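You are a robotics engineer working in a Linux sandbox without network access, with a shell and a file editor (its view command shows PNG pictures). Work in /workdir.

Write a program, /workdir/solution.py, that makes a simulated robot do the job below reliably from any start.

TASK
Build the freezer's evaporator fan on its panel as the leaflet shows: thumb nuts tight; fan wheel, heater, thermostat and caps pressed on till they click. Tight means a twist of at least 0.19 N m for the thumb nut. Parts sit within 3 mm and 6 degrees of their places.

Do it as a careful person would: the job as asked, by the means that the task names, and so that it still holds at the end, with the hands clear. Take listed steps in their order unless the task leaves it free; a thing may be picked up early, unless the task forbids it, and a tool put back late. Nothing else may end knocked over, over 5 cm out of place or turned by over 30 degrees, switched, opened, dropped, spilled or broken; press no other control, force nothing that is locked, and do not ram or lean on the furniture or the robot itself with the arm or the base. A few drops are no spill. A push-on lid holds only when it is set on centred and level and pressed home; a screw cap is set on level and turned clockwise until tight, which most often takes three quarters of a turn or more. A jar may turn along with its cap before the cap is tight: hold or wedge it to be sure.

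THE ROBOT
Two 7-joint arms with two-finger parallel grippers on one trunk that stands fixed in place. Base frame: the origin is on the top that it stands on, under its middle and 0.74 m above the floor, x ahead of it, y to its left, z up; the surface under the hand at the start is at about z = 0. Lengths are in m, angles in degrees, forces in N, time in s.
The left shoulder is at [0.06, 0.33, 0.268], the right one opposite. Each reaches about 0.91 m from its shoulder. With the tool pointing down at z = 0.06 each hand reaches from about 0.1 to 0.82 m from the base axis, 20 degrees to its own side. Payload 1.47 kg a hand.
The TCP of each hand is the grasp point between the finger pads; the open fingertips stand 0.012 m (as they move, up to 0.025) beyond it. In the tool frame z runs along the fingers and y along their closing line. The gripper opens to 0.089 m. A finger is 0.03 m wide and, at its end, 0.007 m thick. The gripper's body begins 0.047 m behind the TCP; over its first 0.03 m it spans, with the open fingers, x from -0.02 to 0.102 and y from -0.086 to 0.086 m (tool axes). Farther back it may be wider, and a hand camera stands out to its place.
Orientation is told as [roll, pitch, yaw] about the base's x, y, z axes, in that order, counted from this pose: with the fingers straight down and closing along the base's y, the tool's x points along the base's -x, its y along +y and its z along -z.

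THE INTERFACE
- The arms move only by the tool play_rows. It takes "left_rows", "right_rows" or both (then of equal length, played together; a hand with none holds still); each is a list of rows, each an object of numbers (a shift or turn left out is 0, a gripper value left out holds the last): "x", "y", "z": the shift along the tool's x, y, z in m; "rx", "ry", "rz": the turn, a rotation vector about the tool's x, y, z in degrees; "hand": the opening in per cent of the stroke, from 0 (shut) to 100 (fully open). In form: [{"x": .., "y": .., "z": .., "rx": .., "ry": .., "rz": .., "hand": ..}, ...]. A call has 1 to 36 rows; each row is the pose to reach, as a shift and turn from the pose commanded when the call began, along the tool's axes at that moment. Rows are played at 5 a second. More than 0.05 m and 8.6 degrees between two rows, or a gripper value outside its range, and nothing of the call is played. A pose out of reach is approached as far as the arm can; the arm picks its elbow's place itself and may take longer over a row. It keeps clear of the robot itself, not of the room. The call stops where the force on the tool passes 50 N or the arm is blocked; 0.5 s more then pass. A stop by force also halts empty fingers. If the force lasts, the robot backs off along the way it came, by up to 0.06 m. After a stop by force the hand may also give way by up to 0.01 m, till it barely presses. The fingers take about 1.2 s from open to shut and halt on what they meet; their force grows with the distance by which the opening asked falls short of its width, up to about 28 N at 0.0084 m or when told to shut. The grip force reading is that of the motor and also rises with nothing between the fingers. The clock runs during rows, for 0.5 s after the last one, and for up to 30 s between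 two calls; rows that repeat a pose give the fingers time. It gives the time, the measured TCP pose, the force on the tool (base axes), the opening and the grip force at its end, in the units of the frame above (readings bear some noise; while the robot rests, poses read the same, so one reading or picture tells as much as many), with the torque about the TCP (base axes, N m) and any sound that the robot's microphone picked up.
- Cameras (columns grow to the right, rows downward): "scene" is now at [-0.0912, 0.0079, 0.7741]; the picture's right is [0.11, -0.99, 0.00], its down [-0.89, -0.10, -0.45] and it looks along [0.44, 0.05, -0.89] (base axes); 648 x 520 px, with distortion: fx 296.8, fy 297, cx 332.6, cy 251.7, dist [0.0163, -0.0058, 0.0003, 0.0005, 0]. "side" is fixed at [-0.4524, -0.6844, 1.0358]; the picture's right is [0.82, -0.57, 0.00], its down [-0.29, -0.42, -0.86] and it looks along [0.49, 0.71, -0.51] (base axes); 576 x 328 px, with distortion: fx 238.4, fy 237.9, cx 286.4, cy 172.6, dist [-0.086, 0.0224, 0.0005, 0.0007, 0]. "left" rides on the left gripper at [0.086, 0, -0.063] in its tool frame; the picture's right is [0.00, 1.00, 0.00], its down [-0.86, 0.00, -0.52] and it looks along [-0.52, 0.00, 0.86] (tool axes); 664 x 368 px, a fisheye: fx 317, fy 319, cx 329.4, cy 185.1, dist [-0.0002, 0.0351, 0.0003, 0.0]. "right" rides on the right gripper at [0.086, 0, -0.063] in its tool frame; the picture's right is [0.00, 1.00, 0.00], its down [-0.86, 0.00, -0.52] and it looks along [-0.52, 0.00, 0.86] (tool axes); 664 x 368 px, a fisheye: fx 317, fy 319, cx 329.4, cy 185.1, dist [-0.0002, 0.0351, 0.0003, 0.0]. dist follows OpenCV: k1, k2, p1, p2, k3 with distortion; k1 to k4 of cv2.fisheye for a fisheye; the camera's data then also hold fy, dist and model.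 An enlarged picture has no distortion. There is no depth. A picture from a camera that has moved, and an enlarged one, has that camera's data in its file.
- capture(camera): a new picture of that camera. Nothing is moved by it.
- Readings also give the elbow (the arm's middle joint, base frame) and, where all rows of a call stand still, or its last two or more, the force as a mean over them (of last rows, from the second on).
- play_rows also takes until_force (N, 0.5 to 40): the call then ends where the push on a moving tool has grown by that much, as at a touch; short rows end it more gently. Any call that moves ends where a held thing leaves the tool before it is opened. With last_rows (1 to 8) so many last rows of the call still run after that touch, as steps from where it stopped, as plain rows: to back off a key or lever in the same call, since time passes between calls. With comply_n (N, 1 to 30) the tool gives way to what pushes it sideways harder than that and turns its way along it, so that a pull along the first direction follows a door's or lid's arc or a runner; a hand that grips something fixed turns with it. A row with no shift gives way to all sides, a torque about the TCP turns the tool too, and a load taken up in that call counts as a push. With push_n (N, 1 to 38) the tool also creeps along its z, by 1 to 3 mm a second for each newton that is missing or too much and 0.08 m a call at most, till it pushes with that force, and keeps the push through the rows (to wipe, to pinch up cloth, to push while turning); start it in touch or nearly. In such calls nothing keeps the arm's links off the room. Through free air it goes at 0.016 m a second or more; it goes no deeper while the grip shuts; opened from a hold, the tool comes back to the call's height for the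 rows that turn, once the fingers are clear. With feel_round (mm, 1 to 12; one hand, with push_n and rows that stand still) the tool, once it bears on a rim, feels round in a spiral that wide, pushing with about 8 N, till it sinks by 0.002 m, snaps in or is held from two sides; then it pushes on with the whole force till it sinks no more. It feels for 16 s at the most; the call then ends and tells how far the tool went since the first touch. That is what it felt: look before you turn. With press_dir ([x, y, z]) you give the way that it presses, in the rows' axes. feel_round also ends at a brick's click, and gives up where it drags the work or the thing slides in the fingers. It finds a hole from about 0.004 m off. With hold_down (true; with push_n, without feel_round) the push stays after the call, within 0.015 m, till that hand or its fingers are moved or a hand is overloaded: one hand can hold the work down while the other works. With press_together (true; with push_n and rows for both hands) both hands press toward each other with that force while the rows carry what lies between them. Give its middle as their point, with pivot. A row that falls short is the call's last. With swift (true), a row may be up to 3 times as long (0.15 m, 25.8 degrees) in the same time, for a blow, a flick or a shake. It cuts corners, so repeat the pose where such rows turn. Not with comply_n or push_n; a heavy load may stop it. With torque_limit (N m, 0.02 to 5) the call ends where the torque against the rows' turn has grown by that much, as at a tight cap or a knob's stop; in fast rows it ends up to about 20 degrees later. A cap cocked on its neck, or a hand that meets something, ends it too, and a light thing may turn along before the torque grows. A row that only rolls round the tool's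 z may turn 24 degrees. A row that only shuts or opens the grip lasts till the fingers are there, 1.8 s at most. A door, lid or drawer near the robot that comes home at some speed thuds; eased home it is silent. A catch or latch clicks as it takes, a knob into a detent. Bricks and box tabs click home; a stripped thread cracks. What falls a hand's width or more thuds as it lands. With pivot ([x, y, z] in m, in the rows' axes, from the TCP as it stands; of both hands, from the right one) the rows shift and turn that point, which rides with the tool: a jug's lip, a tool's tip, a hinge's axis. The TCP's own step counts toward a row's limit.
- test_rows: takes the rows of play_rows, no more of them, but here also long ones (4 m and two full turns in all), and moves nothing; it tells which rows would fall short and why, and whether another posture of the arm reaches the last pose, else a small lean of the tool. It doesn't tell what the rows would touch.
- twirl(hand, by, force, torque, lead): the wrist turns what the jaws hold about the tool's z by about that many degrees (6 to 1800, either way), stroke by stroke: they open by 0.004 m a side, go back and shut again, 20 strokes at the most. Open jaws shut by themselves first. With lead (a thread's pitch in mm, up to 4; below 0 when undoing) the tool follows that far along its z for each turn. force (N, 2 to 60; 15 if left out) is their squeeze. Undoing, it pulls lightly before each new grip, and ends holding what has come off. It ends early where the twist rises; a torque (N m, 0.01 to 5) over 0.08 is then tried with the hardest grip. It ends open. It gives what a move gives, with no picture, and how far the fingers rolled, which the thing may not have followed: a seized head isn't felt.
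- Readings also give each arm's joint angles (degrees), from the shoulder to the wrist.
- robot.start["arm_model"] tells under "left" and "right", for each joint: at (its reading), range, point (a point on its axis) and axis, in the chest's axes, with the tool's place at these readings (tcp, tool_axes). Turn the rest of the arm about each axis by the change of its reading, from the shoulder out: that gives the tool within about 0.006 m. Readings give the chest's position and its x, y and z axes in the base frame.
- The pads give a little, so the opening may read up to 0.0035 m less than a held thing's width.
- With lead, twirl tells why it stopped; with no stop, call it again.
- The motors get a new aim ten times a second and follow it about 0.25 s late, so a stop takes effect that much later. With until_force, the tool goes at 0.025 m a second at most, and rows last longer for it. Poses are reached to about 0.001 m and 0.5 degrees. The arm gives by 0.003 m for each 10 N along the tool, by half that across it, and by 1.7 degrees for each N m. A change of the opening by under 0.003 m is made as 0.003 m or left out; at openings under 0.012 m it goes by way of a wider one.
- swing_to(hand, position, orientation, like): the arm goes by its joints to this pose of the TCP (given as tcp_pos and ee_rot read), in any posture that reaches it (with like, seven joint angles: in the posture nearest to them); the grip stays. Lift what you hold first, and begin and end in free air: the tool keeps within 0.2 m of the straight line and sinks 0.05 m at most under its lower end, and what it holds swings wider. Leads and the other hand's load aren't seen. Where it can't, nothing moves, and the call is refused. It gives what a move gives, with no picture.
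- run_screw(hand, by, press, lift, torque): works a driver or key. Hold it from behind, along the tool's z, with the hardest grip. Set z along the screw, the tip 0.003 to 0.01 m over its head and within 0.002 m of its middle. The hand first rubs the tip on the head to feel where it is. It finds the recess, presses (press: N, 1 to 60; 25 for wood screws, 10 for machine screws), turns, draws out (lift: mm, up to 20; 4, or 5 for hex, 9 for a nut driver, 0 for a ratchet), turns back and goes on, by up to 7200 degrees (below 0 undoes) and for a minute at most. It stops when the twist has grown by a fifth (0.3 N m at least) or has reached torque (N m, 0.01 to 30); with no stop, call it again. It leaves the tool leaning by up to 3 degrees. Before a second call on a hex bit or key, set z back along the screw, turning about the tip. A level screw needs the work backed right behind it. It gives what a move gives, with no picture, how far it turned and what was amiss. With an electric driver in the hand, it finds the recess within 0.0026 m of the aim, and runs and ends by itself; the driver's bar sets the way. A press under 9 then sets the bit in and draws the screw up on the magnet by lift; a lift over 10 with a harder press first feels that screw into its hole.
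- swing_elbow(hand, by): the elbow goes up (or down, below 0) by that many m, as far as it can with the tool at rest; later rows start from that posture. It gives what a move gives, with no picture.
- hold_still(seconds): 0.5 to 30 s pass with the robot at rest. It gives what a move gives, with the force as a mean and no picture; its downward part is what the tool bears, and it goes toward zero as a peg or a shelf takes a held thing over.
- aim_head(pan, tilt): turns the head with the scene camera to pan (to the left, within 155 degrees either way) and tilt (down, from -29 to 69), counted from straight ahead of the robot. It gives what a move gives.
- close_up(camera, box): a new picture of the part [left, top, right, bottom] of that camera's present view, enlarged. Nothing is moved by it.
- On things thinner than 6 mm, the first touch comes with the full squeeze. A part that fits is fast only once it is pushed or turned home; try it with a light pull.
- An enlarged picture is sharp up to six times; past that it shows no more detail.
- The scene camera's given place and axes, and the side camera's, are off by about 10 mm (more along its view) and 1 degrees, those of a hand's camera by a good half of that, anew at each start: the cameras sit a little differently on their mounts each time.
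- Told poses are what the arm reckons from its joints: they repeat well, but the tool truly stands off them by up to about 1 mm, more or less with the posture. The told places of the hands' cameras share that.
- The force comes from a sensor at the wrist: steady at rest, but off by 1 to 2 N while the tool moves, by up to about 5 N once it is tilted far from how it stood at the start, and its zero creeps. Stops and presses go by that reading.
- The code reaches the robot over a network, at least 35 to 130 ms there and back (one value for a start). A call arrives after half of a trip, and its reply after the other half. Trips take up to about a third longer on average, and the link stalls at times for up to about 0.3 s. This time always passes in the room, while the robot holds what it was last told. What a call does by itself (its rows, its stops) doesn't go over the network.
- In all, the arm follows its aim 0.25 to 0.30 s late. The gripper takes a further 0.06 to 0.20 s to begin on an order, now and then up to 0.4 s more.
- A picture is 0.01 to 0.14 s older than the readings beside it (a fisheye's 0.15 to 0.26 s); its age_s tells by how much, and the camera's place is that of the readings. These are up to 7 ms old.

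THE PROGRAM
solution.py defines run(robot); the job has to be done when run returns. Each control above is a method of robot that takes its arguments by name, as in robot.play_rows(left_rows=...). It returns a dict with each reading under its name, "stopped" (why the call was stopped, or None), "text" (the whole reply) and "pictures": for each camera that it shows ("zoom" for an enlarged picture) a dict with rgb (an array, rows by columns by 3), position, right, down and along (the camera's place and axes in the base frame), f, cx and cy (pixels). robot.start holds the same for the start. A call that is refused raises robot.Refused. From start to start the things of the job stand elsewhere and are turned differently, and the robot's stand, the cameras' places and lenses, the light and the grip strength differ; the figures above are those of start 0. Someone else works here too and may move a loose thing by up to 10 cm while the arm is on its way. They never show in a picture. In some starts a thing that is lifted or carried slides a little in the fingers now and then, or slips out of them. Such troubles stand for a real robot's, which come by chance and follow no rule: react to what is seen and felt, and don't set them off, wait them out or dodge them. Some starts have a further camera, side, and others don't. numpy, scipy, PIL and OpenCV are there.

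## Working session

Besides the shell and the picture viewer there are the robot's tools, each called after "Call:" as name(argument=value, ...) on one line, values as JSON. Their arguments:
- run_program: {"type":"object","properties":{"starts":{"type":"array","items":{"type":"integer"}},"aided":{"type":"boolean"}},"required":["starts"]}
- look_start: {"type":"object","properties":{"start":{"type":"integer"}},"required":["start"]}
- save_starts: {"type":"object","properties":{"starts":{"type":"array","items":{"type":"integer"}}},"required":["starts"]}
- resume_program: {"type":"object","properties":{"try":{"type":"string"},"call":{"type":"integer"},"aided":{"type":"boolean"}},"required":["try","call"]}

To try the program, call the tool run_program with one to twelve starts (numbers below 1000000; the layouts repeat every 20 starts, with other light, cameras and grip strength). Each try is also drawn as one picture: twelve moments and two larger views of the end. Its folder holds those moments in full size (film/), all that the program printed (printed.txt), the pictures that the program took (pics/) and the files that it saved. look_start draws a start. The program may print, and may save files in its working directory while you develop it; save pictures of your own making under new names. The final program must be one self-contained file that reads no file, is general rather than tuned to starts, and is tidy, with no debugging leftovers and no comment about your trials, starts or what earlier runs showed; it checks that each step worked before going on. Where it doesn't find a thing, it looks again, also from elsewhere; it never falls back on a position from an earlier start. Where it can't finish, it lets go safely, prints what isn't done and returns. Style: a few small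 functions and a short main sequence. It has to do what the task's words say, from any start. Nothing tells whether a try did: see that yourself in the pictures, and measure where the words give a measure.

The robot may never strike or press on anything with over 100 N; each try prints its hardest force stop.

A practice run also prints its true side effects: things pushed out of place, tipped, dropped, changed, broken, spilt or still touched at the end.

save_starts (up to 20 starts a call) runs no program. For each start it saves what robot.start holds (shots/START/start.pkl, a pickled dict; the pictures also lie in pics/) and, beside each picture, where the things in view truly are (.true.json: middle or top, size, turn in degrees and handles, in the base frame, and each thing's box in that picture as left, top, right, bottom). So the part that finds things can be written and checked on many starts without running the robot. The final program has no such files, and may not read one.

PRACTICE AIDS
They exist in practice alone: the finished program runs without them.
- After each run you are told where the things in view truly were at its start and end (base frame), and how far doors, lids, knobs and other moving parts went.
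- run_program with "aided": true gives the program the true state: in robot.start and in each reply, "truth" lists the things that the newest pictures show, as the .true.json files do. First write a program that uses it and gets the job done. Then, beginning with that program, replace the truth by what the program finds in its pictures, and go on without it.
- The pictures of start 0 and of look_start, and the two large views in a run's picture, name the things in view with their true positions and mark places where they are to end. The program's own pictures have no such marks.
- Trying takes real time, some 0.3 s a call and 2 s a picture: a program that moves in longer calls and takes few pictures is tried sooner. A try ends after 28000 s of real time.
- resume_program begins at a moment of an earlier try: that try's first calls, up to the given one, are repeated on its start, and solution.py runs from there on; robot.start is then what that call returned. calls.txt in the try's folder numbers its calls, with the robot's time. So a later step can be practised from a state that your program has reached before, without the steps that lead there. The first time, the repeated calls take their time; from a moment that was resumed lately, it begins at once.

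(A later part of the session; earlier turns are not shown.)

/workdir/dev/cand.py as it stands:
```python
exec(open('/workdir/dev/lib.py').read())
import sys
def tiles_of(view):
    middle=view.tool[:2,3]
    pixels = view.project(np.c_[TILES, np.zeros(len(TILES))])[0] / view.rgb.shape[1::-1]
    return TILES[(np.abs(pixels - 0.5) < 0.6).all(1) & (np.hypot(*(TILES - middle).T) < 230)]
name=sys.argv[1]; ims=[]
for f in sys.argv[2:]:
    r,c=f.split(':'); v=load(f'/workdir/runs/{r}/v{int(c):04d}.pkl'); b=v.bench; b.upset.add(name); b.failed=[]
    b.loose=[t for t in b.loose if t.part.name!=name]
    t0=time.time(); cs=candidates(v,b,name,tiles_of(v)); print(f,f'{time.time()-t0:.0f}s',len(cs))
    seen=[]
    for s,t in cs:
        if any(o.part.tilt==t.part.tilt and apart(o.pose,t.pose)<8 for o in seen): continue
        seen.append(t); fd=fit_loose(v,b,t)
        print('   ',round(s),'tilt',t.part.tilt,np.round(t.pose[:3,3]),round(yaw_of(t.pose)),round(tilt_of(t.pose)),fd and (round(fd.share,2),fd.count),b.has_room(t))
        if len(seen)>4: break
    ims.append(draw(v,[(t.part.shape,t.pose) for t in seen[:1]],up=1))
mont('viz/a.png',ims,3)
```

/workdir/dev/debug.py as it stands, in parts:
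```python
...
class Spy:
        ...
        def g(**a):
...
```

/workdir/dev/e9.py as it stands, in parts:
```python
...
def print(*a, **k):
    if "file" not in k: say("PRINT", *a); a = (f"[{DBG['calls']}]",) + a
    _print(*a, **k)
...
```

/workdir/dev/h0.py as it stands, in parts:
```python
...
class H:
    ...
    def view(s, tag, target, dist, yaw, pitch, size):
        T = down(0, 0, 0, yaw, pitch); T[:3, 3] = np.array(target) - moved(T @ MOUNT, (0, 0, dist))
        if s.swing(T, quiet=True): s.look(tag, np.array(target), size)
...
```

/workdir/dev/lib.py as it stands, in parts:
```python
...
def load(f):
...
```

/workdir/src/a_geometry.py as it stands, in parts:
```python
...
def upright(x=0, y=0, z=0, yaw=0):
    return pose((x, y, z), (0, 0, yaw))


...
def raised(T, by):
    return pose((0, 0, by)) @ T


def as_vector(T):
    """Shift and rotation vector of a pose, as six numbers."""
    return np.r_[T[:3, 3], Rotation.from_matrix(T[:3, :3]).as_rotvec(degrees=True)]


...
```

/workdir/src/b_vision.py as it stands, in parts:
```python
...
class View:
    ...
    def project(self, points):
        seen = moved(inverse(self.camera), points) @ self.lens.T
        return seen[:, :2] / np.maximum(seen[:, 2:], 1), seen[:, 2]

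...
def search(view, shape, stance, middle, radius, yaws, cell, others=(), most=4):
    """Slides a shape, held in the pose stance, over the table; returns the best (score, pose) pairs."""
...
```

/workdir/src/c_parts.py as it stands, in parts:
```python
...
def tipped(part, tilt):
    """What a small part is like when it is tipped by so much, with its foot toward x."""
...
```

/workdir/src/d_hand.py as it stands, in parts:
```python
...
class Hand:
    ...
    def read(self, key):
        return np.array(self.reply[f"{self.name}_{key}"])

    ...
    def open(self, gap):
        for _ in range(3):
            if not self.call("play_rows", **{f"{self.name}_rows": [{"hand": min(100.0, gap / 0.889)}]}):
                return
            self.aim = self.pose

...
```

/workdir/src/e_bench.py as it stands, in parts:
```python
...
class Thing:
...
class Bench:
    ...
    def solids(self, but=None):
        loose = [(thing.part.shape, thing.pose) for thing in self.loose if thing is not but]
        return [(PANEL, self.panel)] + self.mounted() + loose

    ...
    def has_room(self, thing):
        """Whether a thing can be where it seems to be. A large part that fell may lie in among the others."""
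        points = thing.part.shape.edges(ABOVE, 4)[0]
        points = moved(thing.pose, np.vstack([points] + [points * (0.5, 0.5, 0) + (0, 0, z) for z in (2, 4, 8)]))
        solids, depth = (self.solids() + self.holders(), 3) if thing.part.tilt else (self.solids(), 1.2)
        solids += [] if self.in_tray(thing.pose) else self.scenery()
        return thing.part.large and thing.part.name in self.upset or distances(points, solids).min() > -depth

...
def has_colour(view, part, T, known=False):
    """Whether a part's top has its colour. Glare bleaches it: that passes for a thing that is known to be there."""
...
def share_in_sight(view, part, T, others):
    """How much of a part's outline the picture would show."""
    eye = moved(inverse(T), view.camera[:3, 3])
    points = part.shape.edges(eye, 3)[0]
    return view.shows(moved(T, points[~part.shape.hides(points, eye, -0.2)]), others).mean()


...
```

```bash
cd /workdir; export OPENBLAS_NUM_THREADS=1; python3 dev/cand.py cap 044_start11:929 044_start11:945 044_start11:973 044_start13:742 044_start13:753 044_start13:662 2>&1 | cut -c1-100; grep -E "SEEN spacer" runs/044_start1[01]/log.txt | head -8 | cut -c1-150; grep -l "spacer~\|cap~" runs/0[23]*/log.txt | tr '\n' ' '; cat /tmp/plan.txt
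```

```text
044_start11:929 16s 2
    14 tilt 90 [200. -38.  12.] -103 0 (0.66, 53) True
    13 tilt 60 [ 88. 122.   0.] 17 0 (0.72, 40) True
044_start11:945 13s 0
044_start11:973 12s 0
044_start13:742 15s 0
044_start13:753 18s 5
    22 tilt 120 [296.  91.  11.] 148 0 (0.81, 64) True
    20 tilt 120 [298.  -0.  11.] -146 0 (0.77, 61) True
    16 tilt 120 [318. 115.  12.] 121 0 (0.79, 47) True
    14 tilt 90 [327. -32.  11.] -61 0 (0.69, 49) True
    9 tilt 90 [436.  79.  11.] -155 0 (0.58, 53) True
044_start13:662 16s 4
    17 tilt 60 [338. 135.  12.] -72 0 (0.8, 49) True
    16 tilt 120 [275.  65.  11.] -171 0 (0.82, 44) True
    8 tilt 90 [291. 133.  11.] 45 0 (0.57, 46) True
runs/044_start10/log.txt:[24 84s] SEEN spacer tilt 0 39@[433. 381.   4.] 33@[426. 436.   4.]
runs/044_start10/log.txt:[43 124s] SEEN spacer tilt 0 30@[380. 254.   4.]
runs/044_start10/log.txt:[49 160s] SEEN spacer tilt 0 156@[427. 435.   4.]
runs/044_start10/log.txt:[79 226s] SEEN spacer tilt 0 110@[380. 253.   4.]
runs/044_start10/log.txt:[79 226s] SEEN spacer tilt 30 90@[360. 237.   1.]
runs/044_start11/log.txt:[24 92s] SEEN spacer tilt 0 36@[384. 395.   4.] 38@[378. 449.   4.]
runs/044_start11/log.txt:[72 178s] SEEN spacer tilt 0 21@[377. 450.   4.]
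runs/044_start11/log.txt:[78 210s] SEEN spacer tilt 0 139@[377. 450.   4.]
runs/030_start27/log.txt runs/031_start0/log.txt runs/031_start3/log.txt runs/032_start3/log.txt runs/032_start5/log.txt runs/033_start5/log.txt runs/033_start8/log.txt runs/034_start34/log.txt runs/036_start39/log.txt runs/036_start44/log.txt runs/036_start51/log.txt 0 043_start0 39s bush[1, 97]
1 043_start1 44s bush[1, 97]
2 043_start2 43s bush[1, 97]
3 043_start3 44s bush[1, 97]
4 043_start4 41s bush[1, 97]
5 043_start5 44s bush[1, 97]
6 043_start6 43s bush[1, 97]
7 043_start7 45s
```

```bash
cd /workdir; cat > /tmp/t2.py <<'E'
import os; os.environ['OPENBLAS_NUM_THREADS']='1'
exec(open('/workdir/dev/lib.py').read())
def tiles_of(view):
    middle=view.tool[:2,3]
    pixels = view.project(np.c_[TILES, np.zeros(len(TILES))])[0] / view.rgb.shape[1::-1]
    return TILES[(np.abs(pixels - 0.5) < 0.6).all(1) & (np.hypot(*(TILES - middle).T) < 230)]
v=load('runs/044_start11/v0929.pkl'); b=v.bench; b.loose=[]; b.upset.add('cap'); p=tipped(CAP,90)
for s,T in search(v,p.shape,upright(z=4),(217,-2),12,np.arange(0,360,110*1.5/p.size),1.5,most=4): print(round(s,2),as_vector(T),has_colour(v,p,T))
found=[(s,T) for m in tiles_of(v) for s,T in search(v,p.shape,upright(z=4),m,46,np.arange(0,360,110*1.5/p.size),1.5,most=30) if s>.3 and has_colour(v,p,T)]
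found.sort(key=lambda g:-g[0]); print(len(found))
for s,T in found[:30]: print(round(s,2),np.round(T[:3,3]),b.has_room(Thing(p,T)),b.has_room(Thing(p,raised(T,7))),round(share_in_sight(v,p,T,b.solids()),2))
E
python3 /tmp/t2.py
```

```text
0.74 [215.5   -2.     4.     0.     0.   156.32] True
0.68 [214.   -12.5    4.     0.     0.    69.47] False
0.67 [203.5   -9.5    4.     0.     0.    69.47] False
0.42 [203.5   11.5    4.     0.     0.   173.68] False
43
0.78 [190. -36.   4.] False True 0.39
0.75 [187.  -4.   4.] False True 0.38
0.75 [198. -38.   4.] False True 0.42
0.74 [216.  -2.   4.] False True 0.81
0.73 [181. 159.   4.] False False 0.16
0.73 [278. -44.   4.] False True 0.5
0.71 [212. 136.   4.] False True 0.52
0.7 [180. 168.   4.] False True 0.44
0.68 [109.  78.   4.] False True 0.0
0.67 [212.  22.   4.] False True 0.76
0.67 [132.  78.   4.] False True 0.0
0.67 [-34. -75.   4.] True True 0.41
0.66 [156. 156.   4.] False True 0.0
0.65 [270. -46.   4.] False True 0.62
0.64 [176. -34.   4.] False True 0.48
0.63 [187.  50.   4.] False False 0.07
0.62 [242. -74.   4.] False True 0.77
0.62 [148.  98.   4.] False False 0.0
0.62 [134.  54.   4.] False True 0.0
0.61 [ 84. 134.   4.] True True 0.55
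0.6 [247.  62.   4.] False True 0.73
0.59 [211. 196.   4.] True True 1.0
0.57 [156. 118.   4.] False True 0.0
0.57 [158. 108.   4.] False True 0.0
0.57 [146.  98.   4.] False False 0.0
0.57 [229.  39.   4.] False False 0.42
0.57 [176.  68.   4.] False False 0.0
0.55 [140. 100.   4.] False True 0.0
0.55 [164. 184.   4.] True True 0.39
0.55 [133.  46.   4.] False True 0.29
```

```bash
cd /workdir && cat /tmp/plan.txt | tail -60 && wc -l src/*.py && ls dev
```

```text
0 043_start0 39s bush[1, 97]
1 043_start1 44s bush[1, 97]
2 043_start2 43s bush[1, 97]
3 043_start3 44s bush[1, 97]
4 043_start4 41s bush[1, 97]
5 043_start5 44s bush[1, 97]
6 043_start6 43s bush[1, 97]
7 043_start7 45s
8 043_start8 41s bush[1, 97]
   73 src/a_geometry.py
  252 src/b_vision.py
  154 src/c_parts.py
  214 src/d_hand.py
  283 src/e_bench.py
  453 src/f_work.py
  100 src/g_main.py
 1529 total
Ts.pkl
base.py
cand.py
cover.py
debug.py
e1.py
e10.py
e11.py
e2.py
e3.py
e4.py
e5.py
e6.py
e7.py
e8.py
e9.py
ed.py
final_v8.py
fitmotor.py
fitpanel.py
fitpanel2.py
fitparts.py
fitparts2.py
h0.py
kin.py
kin_.py
lg.sh
lib.py
mk.sh
mont.py
motor.pkl
plan.py
raw.py
reach.py
res.py
slips.py
sq2.py
squash.py
src_v1
src_v10
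src_v2
src_v3
src_v4
src_v5
src_v6
src_v7
src_v7b
src_v8
src_v9
stats.py
sw.py
th.pkl
th2.pkl
th3.pkl
tri.py
```

```bash
cd /workdir && cp -r src dev/src_v11 && cat src/a_geometry.py src/b_vision.py src/c_parts.py
```

```text
"""Builds the evaporator fan on its panel, step by step as the leaflet shows.

All lengths in this file are in mm and all angles in degrees; poses are 4x4 matrices.
Things are found by fitting the edges of simple solid models to the hand cameras' pictures.
"""
import time
from collections import namedtuple
from dataclasses import dataclass, replace
from functools import lru_cache

import cv2
import numpy as np
from scipy.optimize import least_squares
from scipy.spatial.transform import Rotation


class Trouble(Exception):
    """The job can't go on."""


class Setback(Trouble):
    """This go at a step has failed."""


# ---------------------------------------------------------------- poses

def pose(at=(0, 0, 0), turn=(0, 0, 0)):
    """The pose with this place and this rotation vector."""
    T = np.eye(4)
    T[:3, :3] = Rotation.from_rotvec(np.array(turn, float), degrees=True).as_matrix()
    T[:3, 3] = at
    return T


def upright(x=0, y=0, z=0, yaw=0):
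    return pose((x, y, z), (0, 0, yaw))


def inverse(T):
    return np.linalg.inv(T)


def moved(T, points):
    return np.asarray(points, float) @ T[:3, :3].T + T[:3, 3]


def raised(T, by):
    return pose((0, 0, by)) @ T


def as_vector(T):
    """Shift and rotation vector of a pose, as six numbers."""
    return np.r_[T[:3, 3], Rotation.from_matrix(T[:3, :3]).as_rotvec(degrees=True)]


def yaw_of(T):
    return np.degrees(np.arctan2(T[1, 0], T[0, 0]))


def tilt_of(T):
    return np.degrees(np.arccos(np.clip(T[2, 2], -1, 1)))


def wrapped(angle, period=360):
    return (angle + period / 2) % period - period / 2


def apart(A, B):
    return np.linalg.norm(A[:3, 3] - B[:3, 3])


def unit(v):
    return v / np.maximum(np.linalg.norm(v, axis=-1, keepdims=True), 1e-9)


# ---------------------------------------------------------------- solid models

class Shape:
    """Upright cylinders (x, y, r, z0, z1; with a top radius after them, cones) and boxes
    (x0, x1, y0, y1, z0, z1), with further edges that are circles (x, y, r, z), lines (from, to), wire hoops
    (r, z, wire radius) or rods (from, to, wire radius). Bulk is cylinders and boxes that only hide and obstruct."""

    def __init__(self, cylinders=(), boxes=(), circles=(), lines=(), hoops=(), rods=(), bulk=()):
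        self.cones = [(*c, c[2])[:6] for c in cylinders]
        self.cylinders = [(x, y, min(r0, r1), z0, z1) for x, y, r0, z0, z1, r1 in self.cones]
        self.cylinders += [b for b in bulk if len(b) == 5]
        self.boxes = list(boxes) + [b for b in bulk if len(b) == 6]
        self.extents = np.reshape(self.boxes + [(x - r, x + r, y - r, y + r, z0, z1) for x, y, r, z0, z1 in self.cylinders], (-1, 3, 2))
        self.circles, self.hoops, self.rods = list(circles), list(hoops), list(rods)
        for x, y, r0, z0, z1, r1 in self.cones:
            self.circles += [(x, y, r0, z0), (x, y, r1, z1)]
        self.lines = list(lines)
        for x0, x1, y0, y1, z0, z1 in boxes:
            ring = [(x0, y0), (x1, y0), (x1, y1), (x0, y1)]
            for a, b in zip(ring, ring[1:] + ring[:1]):
                self.lines += [((*a, z0), (*b, z0)), ((*a, z1), (*b, z1)), ((*a, z0), (*a, z1))]

    def edges(self, eye, step):
        """Points along the edges and outlines seen from eye, with the edges' directions."""
        lines, points, directions = list(self.lines), [], []
        for x, y, r0, z0, z1, r1 in self.cones:
            grazing = (r0 + (r1 - r0) * (eye[2] - z0) / (z1 - z0)) / max(np.hypot(eye[0] - x, eye[1] - y), 0.01)
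            for side in (-1, 1) if abs(grazing) < 1 else ():
                a = np.arctan2(eye[1] - y, eye[0] - x) + side * np.arccos(grazing)
                lines.append([(x + r * np.cos(a), y + r * np.sin(a), z) for r, z in ((r0, z0), (r1, z1))])
        for a, b, wire in self.rods:
            across = wire * unit(np.cross(np.subtract(b, a), eye - a))
            lines += [(a + across, b + across), (a - across, b - across)]
        for a, b in np.array(lines, float).reshape(-1, 2, 3):
            n = int(np.linalg.norm(b - a) / step + 0.37) + 1
            points.append(a + np.outer((np.arange(n) + 0.5) / n, b - a))
            directions.append(np.tile(unit(b - a), (n, 1)))
        wires = [(0, 0, r, z, side * wire) for r, z, wire in self.hoops for side in (-1, 1)]
        for x, y, r, z, wire in [(*circle, 0) for circle in self.circles] + wires:
            a = np.linspace(0, 2 * np.pi, int(6.3 * r / step) + 6, endpoint=False)
            ring = np.c_[x + r * np.cos(a), y + r * np.sin(a), np.full_like(a, z)]
            directions.append(np.c_[-np.sin(a), np.cos(a), np.zeros_like(a)])
            points.append(ring + wire * unit(np.cross(directions[-1], eye - ring)) if wire else ring)
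        return np.vstack(points), np.vstack(directions)

    def hides(self, points, eye, grow):
        """Which points lie behind a solid, grown by so much all round."""
        ray = eye - points
        ray[np.abs(ray) < 1e-6] = 1e-6
        hidden = np.zeros(len(points), bool)
        for box in self.boxes:
            low, high = np.array(box[::2]) - grow, np.array(box[1::2]) + grow
            t0, t1 = (low - points) / ray, (high - points) / ray
            hidden |= np.minimum(np.maximum(t0, t1).min(1), 1) > np.maximum(np.minimum(t0, t1).max(1), 0)
        flat = (ray[:, :2] ** 2).sum(1)
        for x, y, r, z0, z1 in self.cylinders:
            offset = points[:, :2] - (x, y)
            mid = -(offset * ray[:, :2]).sum(1) / flat
            half = np.sqrt(np.maximum(mid ** 2 - ((offset ** 2).sum(1) - (r + grow) ** 2) / flat, 0))
            t0, t1 = (z0 - grow - points[:, 2]) / ray[:, 2], (z1 + grow - points[:, 2]) / ray[:, 2]
            enter = np.maximum(np.maximum(mid - half, np.minimum(t0, t1)), 0)
            hidden |= np.minimum(np.minimum(mid + half, np.maximum(t0, t1)), 1) > enter
        return hidden

    def distances(self, points):
        """How near the points come to each of its solids (below 0: inside it), unless they all keep well away."""
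        for axis, (low, high) in enumerate(zip(self.extents.min((0, 2)), self.extents.max((0, 2)))):
            points = points[(low - 15 < points[:, axis]) & (points[:, axis] < high + 15)]
        if not len(points):
            return [15]
        gaps = [np.maximum(np.array(b[::2]) - points, points - np.array(b[1::2])) for b in self.boxes]
        gaps += [np.c_[np.hypot(points[:, 0] - x, points[:, 1] - y) - r,
                       np.maximum(z0 - points[:, 2], points[:, 2] - z1)] for x, y, r, z0, z1 in self.cylinders]
        gaps += [np.c_[np.hypot(np.hypot(points[:, 0], points[:, 1]) - r, points[:, 2] - z) - wire] for r, z, wire in self.hoops]
        for a, b, wire in self.rods:
            along, offset = np.subtract(b, a), points - a
            offset -= np.outer(np.clip(offset @ along / (along @ along), 0, 1), along)
            gaps.append(np.c_[np.linalg.norm(offset, axis=1) - wire])
        return np.array([(np.linalg.norm(np.maximum(gap, 0), axis=1) + np.minimum(gap.max(1), 0)).min() for gap in gaps])


class Turned:
    """A shape as it is when put in the pose T."""

    def __init__(self, shape, T):
        self.shape, self.T, self.back = shape, T, inverse(T)

    def edges(self, eye, step):
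        points, directions = self.shape.edges(moved(self.back, eye), step)
        return moved(self.T, points), directions @ self.T[:3, :3].T

    def hides(self, points, eye, grow):
        return self.shape.hides(moved(self.back, points), moved(self.back, eye), grow)

    def distances(self, points):
        return self.shape.distances(moved(self.back, points))


def distances(points, solids):
    """How near the points come to each solid of these (shape, pose) pairs."""
    return np.concatenate([shape.distances(moved(inverse(place), points)) for shape, place in solids])


# ---------------------------------------------------------------- pictures

Fit = namedtuple("Fit", "pose share count")


def merit(found):
    """Edge points that were found speak for a fit, those that weren't against it."""
    return found.count * (found.share - 0.3)


class View:
    """An undistorted picture, the camera's pose, and the (shape, pose) pairs that block its sight."""

    def __init__(self, picture, camera, blockers=()):
        self.rgb = picture["rgb"].astype(np.float32)
        self.lens = np.array([[picture["f"], 0, picture["cx"]], [0, picture["f"], picture["cy"]], [0, 0, 1]])
        self.camera, self.blockers, self.maps = camera, list(blockers), {}
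        smooth = cv2.GaussianBlur(16 * np.sqrt(self.rgb + 8), (0, 0), 1.1)
        self.slopes = [cv2.Sobel(smooth, -1, dx, 1 - dx, scale=1 / 8) for dx in (1, 0)]
        self.grain = max(0.25, float(np.median(np.linalg.norm(self.slopes[0], axis=2))))

    def project(self, points):
        seen = moved(inverse(self.camera), points) @ self.lens.T
        return seen[:, :2] / np.maximum(seen[:, 2:], 1), seen[:, 2]

    def on_level(self, pixels, z):
        """The points at this height that these pixels show."""
        rays = np.c_[pixels, np.ones(len(pixels))] @ (self.camera[:3, :3] @ inverse(self.lens)).T
        return self.camera[:3, 3] + rays * (z - self.camera[2, 3]) / np.minimum(rays[:, 2:], -0.01)

    def shows(self, points, others=(), grow=0.6):
        pixels, depth = self.project(points)
        shown = (depth > 20) & (pixels > 4).all(1) & (pixels < np.array(self.rgb.shape[1::-1]) - 5).all(1)
        for shape, T in [*self.blockers, *others]:
            if shown.any():
                back = inverse(T)
                shown[shown] = ~shape.hides(moved(back, points[shown]), moved(back, self.camera[:3, 3]), grow)
        return shown

    def edges(self, shape, T, step, others=()):
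        """The shape's visible edge points: base frame places, pixels, and normals in the picture."""
        eye = moved(inverse(T), self.camera[:3, 3])
        points, directions = shape.edges(eye, step)
        open_ = ~shape.hides(points, eye, -0.2)
        points, directions = moved(T, points[open_]), directions[open_] @ T[:3, :3].T
        shown = self.shows(points, others)
        points, directions = points[shown], directions[shown]
        pixels = self.project(points)[0]
        along = unit(self.project(points + 0.1 * directions)[0] - pixels)
        return points, pixels, np.c_[-along[:, 1], along[:, 0]]

    def nearest_edges(self, pixels, normals, reach):
        """For each pixel: how far along its normal the likeliest edge lies, and how strong it is."""
        steps = np.arange(-np.ceil(reach) - 1, np.ceil(reach) + 2)
        along = np.c_[normals[:, 1], -normals[:, 0]]
        spots = pixels[:, None] + steps[None, :, None] * normals[:, None]
        sx, sy = (sum(sample(s, spots + k * along[:, None]) for k in (-1.5, 0, 1.5)) / 3 for s in self.slopes)
        nx, ny = normals[:, 0, None, None], normals[:, 1, None, None]
        across = np.linalg.norm(sx * nx + sy * ny, axis=2)
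        strength = (across - 1.5 * np.linalg.norm(sx * ny - sy * nx, axis=2))[:, 1:-1] / self.grain
        peak = (across[:, 1:-1] >= across[:, :-2]) & (across[:, 1:-1] > across[:, 2:]) & (strength > 2)
        worth = peak * np.log1p(np.maximum(strength, 0)) * np.exp(-0.7 * (steps[1:-1] / reach) ** 2)
        rows, best = np.arange(len(pixels)), worth.argmax(1)
        a, b, c = (across[rows, best + k] for k in range(3))
        offset = steps[best + 1] + np.clip(0.5 * (a - c) / np.minimum(a - 2 * b + c, -1e-6), -0.5, 0.5)
        return offset, strength[rows, best] * peak[rows, best]

    def edge_maps(self, width):
        """For each of twelve directions, a picture of where such edges are, spread by width pixels."""
        if width not in self.maps:
            self.maps[width] = []
            for a in np.arange(12) * np.pi / 12:
                c, s = float(np.cos(a)), float(np.sin(a))
                across = np.linalg.norm(self.slopes[0] * c + self.slopes[1] * s, axis=2)
                along = np.linalg.norm(self.slopes[1] * c - self.slopes[0] * s, axis=2)
                edge = np.clip(((across - 2 * along) / self.grain - 1.5) / 5, 0, 1)
                self.maps[width].append(cv2.blur(cv2.dilate(edge, np.ones((width, width), np.uint8)), (width, width)))
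        return self.maps[width]

    def colour(self, points):
        return np.median(sample(self.rgb, self.project(points)[0][None])[0], axis=0)


def sample(image, pixels):
    return cv2.remap(image, pixels.astype(np.float32), None, cv2.INTER_LINEAR)


def fit(views, shape, start, slack, reach=3.0, others=(), frame=None, give=0.01):
    """Moves a shape from the pose start till its edges lie on those of the pictures.

    slack is how far it may well shift along and turn about the axes of frame (six numbers), give by how
    many per cent it may be squashed along that frame's y, and reach how far edges are looked for at first.
    share tells how much of the outline was found."""
    frame = pose(start[:3, 3]) if frame is None else frame
    change, prior = np.zeros(7), np.diag(1 / np.square([*slack, give]))
    for narrowing in (1, 1, 0.7, 0.5, 0.35, 0.25, 0.15, 0.1, 0, 0):
        T = frame @ pose(change[:3], change[3:6]) @ np.diag([1, 1 + change[6] / 100, 1, 1]) @ inverse(frame) @ start
        slopes, errors, weights, hits = [], [], [], []
        for view in views:
            scale = view.lens[0, 0] / apart(view.camera, T)
            points, pixels, normals = view.edges(shape, T, 6 / scale, others)
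            if len(points) < 4:
                continue
            span = max(2.5, reach * scale * narrowing)
            offset, strength = view.nearest_edges(pixels, normals, span)
            shifts = [((view.project(points + 0.01 * axis)[0] - pixels) * normals).sum(1) / 0.01 for axis in frame[:3, :3].T]
            pull, local = np.array(shifts).T, moved(inverse(frame), points)
            slopes.append(np.c_[pull, np.radians(np.cross(local, pull)), pull[:, 1] * local[:, 1] / 100])
            errors.append(offset)
            weights.append(np.minimum(strength / 8, 1) / (1 + (offset / (0.35 * span)) ** 2) / (0.6 * span) ** 2)
            hits.append((strength > 0) & (np.abs(offset) < max(1.3, 0.3 * scale)))
        if not slopes:
            return Fit(start, 0.0, 0)
        J, e, w, hit = np.vstack(slopes), np.concatenate(errors), np.concatenate(weights), np.concatenate(hits)
        change += np.linalg.solve(J.T @ (J * w[:, None]) + prior, J.T @ (w * e) - prior @ change)
        change[6] = np.clip(change[6], -40, 5)
    return Fit(frame @ pose(change[:3], change[3:6]) @ inverse(frame) @ start, float(hit.mean()), len(hit))


def search(view, shape, stance, middle, radius, yaws, cell, others=(), most=4):
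    """Slides a shape, held in the pose stance, over the table; returns the best (score, pose) pairs."""
    scale = view.lens[0, 0] / apart(view.camera, upright(*middle) @ stance)
    maps = view.edge_maps(2 * int(max(1, 0.7 * cell * scale)) + 1)
    n = int(radius / cell) + 1
    camera = view.lens @ inverse(view.camera)[:3]
    best, best_yaw = np.zeros((2, 2 * n + 1, 2 * n + 1), np.float32)
    for yaw in yaws:
        T = upright(*middle, 0, yaw) @ stance
        eye = moved(inverse(T), view.camera[:3, 3])
        points, directions = shape.edges(eye, max(2, cell))
        keep = np.flatnonzero(~shape.hides(points, eye, -0.2))
        for other, place in others:
            keep = keep[~other.hides(moved(inverse(place), points[keep]), moved(inverse(place), eye), 0)]
        keep = keep[np.linspace(0, len(keep) - 1, min(len(keep), 120)).astype(int)]
        points = moved(T, points[keep])
        along = view.project(points + 0.1 * directions[keep] @ T[:3, :3].T)[0] - view.project(points)[0]
        bins = np.round(np.arctan2(along[:, 0], -along[:, 1]) / np.pi * 12).astype(int) % 12
        score, warp = np.zeros_like(best), np.c_[camera[:, :2] * cell, np.zeros(3)]
        for warp[:, 2], b in zip((points - (n * cell, n * cell, 0)) @ camera[:, :3].T + camera[:, 3], bins):
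            score += cv2.warpPerspective(maps[b], warp, score.shape, flags=cv2.WARP_INVERSE_MAP)
        score /= len(points)
        best_yaw[score > best] = yaw
        best = np.maximum(best, score)
    rows, cols = np.nonzero((best >= cv2.dilate(best, np.ones((7, 7), np.uint8))) & (best > 0.2))
    order = np.argsort(-best[rows, cols])[:most]
    return [(best[r, c], upright(middle[0] + (c - n) * cell, middle[1] + (r - n) * cell, 0, best_yaw[r, c]) @ stance)
            for r, c in zip(rows[order], cols[order])]


# ---------------------------------------------------------------- the panel and its parts

# The panel's frame lies under the fan's axis; its x points to the heater, its y to the motor's coil.
PILLARS = [(x, y) for x in (-64, 64) for y in (-64, 64)]
STUDS = [(-46, 0), (46, 0)]
SIDES = (-1, 1)
ABOVE = np.array([0, 0, 500.0])
PLATE = (-89, 199, -94.3, 94.3, 1.4, 11.4)


def panel_shape(with_outline):
    def strip(x, y0, y1, z0, z1):
        return [((x, y0, z0), (x, y0, z1)), ((x, y0, z1), (x, y1, z1)), ((x, y1, z1), (x, y1, z0))]

    guides = [line for s in SIDES for line in strip(30.9 * s, 31, 44.9, 12, 39.5)]
    clips = [line for a in SIDES for b in SIDES for line in strip(127 + 10.3 * a, 61.1 * b, 70.9 * b, 13.4, 31.9)]
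    return Shape(
        cylinders=[(*p, 7.37, 12, 116, 5.93) for p in PILLARS] + [(*p, 3, 116, 142.8) for p in PILLARS]
        + [(*p, 3, 12, 86.9) for p in STUDS] + [(0, 0, 16, 12, 17.1), (171, 30, 14.5, 12, 19.8)],
        boxes=[(-26, 26, 30.1, 45.9, 12, 25.2), (119.2, 134.8, 76.2, 79.9, 12, 28.6),
               (119.2, 134.8, -79.9, -76.2, 12, 28.6)],
        circles=[(0, 0, 12.55, 17.1), (171, 30, 10.3, 19.8)] + [(*p, 1.65, 145) for p in PILLARS]
        + [(*p, 1.95, 88.3) for p in STUDS],
        lines=guides + clips + Shape(boxes=[PLATE] * with_outline).lines,
        bulk=[(*PLATE[:5], 9), (25.5, 30.5, 31.5, 44.5, 11, 36), (-30.5, -25.5, 31.5, 44.5, 11, 36),
              (118, 136, 61.5, 71, 11, 25), (118, 136, -71, -61.5, 11, 25)])


def tube(radius, height, bore):
    return Shape([(0, 0, radius, 0, height)], circles=[(0, 0, bore, 0), (0, 0, bore, height)])


def nut_shape(faceted):
    if not faceted:
        return Shape([(0, 0, 6.9, 0, 3.9), (0, 0, 12.7, 4, 14)], circles=[(0, 0, 3.3, 0), (0, 0, 3.3, 14)])
    corners = [(12.93 * np.cos(a), 12.93 * np.sin(a)) for a in np.radians(range(0, 361, 30))]
    lines = [((*a, z), (*b, z)) for a, b in zip(corners, corners[1:]) for z in (4, 14)]
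    return Shape([(0, 0, 6.9, 0, 3.9)], circles=[(0, 0, 3.3, 0), (0, 0, 3.3, 14)], lines=lines, bulk=[(0, 0, 12.6, 4, 14)])


def wheel_shape():
    outline = [(11.8, -25.7, 3), (35, -35.6, 3), (44, -35.9, 3)] + [(50, 32.8 * k, 10 + 7 * k) for k in np.linspace(-1, 1, 7)]
    outline += [(44, 35.9, 17), (35, 35.6, 17), (11.8, 25.7, 17)]
    blades = [[moved(upright(yaw=a + blade), (r, 0, z)) for r, a, z in outline] for blade in range(0, 360, 90)]
    return Shape([(0, 0, 11.8, 16, 29)], lines=[line for b in blades for line in zip(b, b[1:])], bulk=[(0, 0, 49, 0, 2.5)])


def guard_shape():
    return Shape([(0, 0, 15.1, 0, 16)] + [(*p, 8, 0, 4) for p in PILLARS], circles=[(*p, 3.7, 4) for p in PILLARS],
                 hoops=HOOPS.hoops, rods=[((0.19 * x, 0.19 * y, 2), (0.9 * x, 0.9 * y, 2), 2.2) for x, y in PILLARS])


HOOPS = Shape([(0, 0, 15.1, 0, 16)], hoops=[(r, 4.5, 1.25) for r in (29.4, 43.4, 57.4)])
PANEL, PANEL_DETAILS = panel_shape(True), panel_shape(False)


@dataclass(eq=False)
class Part:
    name: str
    shape: Shape
    colour: str
    patch: tuple          # radius and height of a circle on its top that has this colour
    size: float           # the radius that takes it all in
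    width: float          # between the fingers
    tips: float           # the height to which the fingertips go
    period: int = 0       # the turn after which it looks the same; 0 if round
    turns: tuple = tuple(range(0, 360, 15))   # the turns against it with which the tool can hold it
    shifts: tuple = (0, -5, 5, -10, 10)   # how far off the fingers' middle it may be held, the best first
    lean: float = 0       # how the tool leans to take it
    centre: float = 0     # how far along its x the fingers' middle goes
    rest: float = 0       # how high its origin is over the surface that it waits on
    share: float = 0.62   # how much of its outline a picture of it shows at the least
    deck: float = 0       # how high over its origin a small part may come to rest on it
    tilt: float = 0       # by how much it is tipped over
    rubber: bool = False
    large: bool = False


SPACER = Part("spacer", tube(7, 56, 3.5), "white", (5.3, 56), 7, 14, 32)
BUSH = Part("bush", tube(12, 14, 4.85), "black", (8.5, 14), 12, 24, 6, rubber=True)
NUT = Part("thumb nut", nut_shape(True), "gold", (8, 14), 13, 25.5, 3)
GROMMET = Part("grommet", tube(8, 12, 3.5), "red", (5.8, 12), 8, 16, 2, rubber=True)
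CAP = Part("cap", Shape([(0, 0, 7.5, 0, 16), (0, 0, 7.4, 16, 19, 4.5)], circles=[(0, 0, 3.4, 0)]), "white", (2.5, 19), 7.5, 15, 3)
THERMOSTAT = Part("thermostat", Shape([(0, 0, 9.95, 0, 7.5), (0, 0, 11.4, 7.5, 19.5)]), "orange", (6, 20), 11.5, 23, 9.5)
WHEEL = Part("fan wheel", wheel_shape(), "white", (6, 30), 50, 23.6, 19, 90, deck=10, large=True)
GUARD = Part("guard", guard_shape(), "black", (8, 16), 99, 30, 7, 90, deck=5.5, large=True)
STRAP = Part("strap", Shape(boxes=[(-57.85, 57.85, -11.9, 11.9, -0.4, 9)], circles=[(0, 0, 4.4, 9)] + [(*p, 3.65, 9) for p in STUDS]),
             "blue", (8, 9), 59, 24, 2, 180, (0, 180), deck=9, large=True)
HEATER = Part("heater", Turned(Shape([(0, 0, 6.1, -58, 58), (0, 0, 6.9, 58, 74.7), (0, 0, 6.9, -74.7, -58)]), pose(turn=(90, 0, 0))),
              "tan", (2.5, 5.5), 75, 12, -5, 180, (90, 270), rest=7, large=True)
MOTOR = Part("motor", Shape([(0, 0, 16, 33, 37, 12), (0, 0, 4.5, 37, 46), (0, 0, 2.45, 47, 89.5)],
                            [(-24, 24, -22, 24.3, 13.5, 32.8), (17, 23.9, 24.3, 45.8, 13.3, 32.7), (-23.9, -17, 24.3, 45.8, 13.3, 32.7),
                             (15, 17, 24.5, 50, 9.2, 36.8), (-17, -15, 24.5, 50, 9.2, 36.8)],
                            bulk=[(-15, 15, 26, 47, 11, 35), (0, 0, 12, 9, 13), (0, 0, 4.5, 0, 9)]),
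             "any", (8, 37), 55, 4.9, 54, 360, (0, 180), rest=3, deck=33, large=True)
REVERSIBLE = (SPACER, BUSH, GROMMET)
HOLDERS = {SPACER: Shape([(0, 0, 2.5, 0, 27)]), MOTOR: Shape([(0, 0, 19, -3, 9)], [(-15, 15, 31, 45, -3, 11)]),
           HEATER: Shape(boxes=[(-12, 12, y - 4, y + 4, -7, 1) for y in (-65, 65)])}


def tipped(part, tilt):
    """What a small part is like when it is tipped by so much, with its foot toward x."""
    length, reversible = part.patch[1], part in REVERSIBLE
    shape, middle = (nut_shape(tilt == 180), 9) if part is NUT else (part.shape, length / 2)
    T = pose(turn=(0, -tilt, 0)) @ upright(z=-middle)
    z = -moved(T, shape.edges(ABOVE, 1)[0])[:, 2].min()
    leaning = replace(part, shape=Turned(shape, raised(T, z)), tilt=tilt, patch=(0.3 * part.width, z), tips=max(z - 7, 2),
                      size=max(length, part.width) / 2, period=360, turns=(0, 180), colour="dark" if part is BUSH else part.colour)
    if tilt == 90:
        shifts, lean = ((0, -7, -14), -30) if part is SPACER else ((4,), -20)
        return replace(leaning, patch=(3, part.width), tips=1.2, shifts=shifts, lean=lean, share=0.45,
                       period=180 if reversible else 360, turns=(0, 180) if reversible else (0,))
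    if tilt == 180:
        return replace(leaning, patch=(5.3, length), tips=2, shifts=(4,), lean=-30, period=0, turns=part.turns)
    return leaning


def toppled(part):
    """The ways in which a part may lie after a fall, other than on its foot."""
    return [] if part.large else [tipped(part, tilt) for tilt in range(30, 91 if part in REVERSIBLE else 181, 30)]


COLOURS = {
    "any": lambda r, g, b: True,
    "white": lambda r, g, b: min(r, g, b) > 0.72 * max(r, g, b) and g > 70,
    "black": lambda r, g, b: min(r, g, b) > 0.6 * max(r, g, b) - 8,
    "dark": lambda r, g, b: 0.6 * max(r, g, b) - 8 < min(r, g, b) < 85,
    "gold": lambda r, g, b: b < 0.75 * g and 0.5 * g < r < 1.5 * g,
    "red": lambda r, g, b: r > 1.4 * max(g, b),
    "orange": lambda r, g, b: r > 1.1 * g > 1.2 * b,
    "blue": lambda r, g, b: b > 1.25 * r and b > 1.1 * g,
    "tan": lambda r, g, b: r > 0.95 * b,
}

# The leaflet's steps: a part, its seat on the panel, the height at which it has to be lined up with it,
# what makes it fast, and the height of the motor's shaft if it has to get over that first.
Step = namedtuple("Step", "part seat entry hold shaft", defaults=["nothing", 0])
STEPS = [
    *[Step(SPACER, upright(*p, 12), 88.3) for p in STUDS],
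    Step(BUSH, upright(0, 0, 12), 17, "ring"),
    Step(MOTOR, upright(0, 0, 17), 26),
    Step(BUSH, upright(0, 0, 54), 63, shaft=108),
    Step(STRAP, upright(0, 0, 68), 88.3, shaft=108),
    *[Step(NUT, upright(*p, 77), 88.3, "thread") for p in STUDS],
    Step(WHEEL, upright(0, 0, 93), 108, "click"),
    Step(THERMOSTAT, upright(171, 30, 13), 21, "click"),
    Step(HEATER, upright(127, 0, 27.5), 38, "click"),
    *[Step(GROMMET, upright(*p, 116), 145) for p in PILLARS],
    Step(GUARD, upright(0, 0, 129.3), 145),
    *[Step(CAP, upright(*p, 133.1), 145, "click") for p in PILLARS],
]
PARTS = {step.part.name: step.part for step in STEPS}
```

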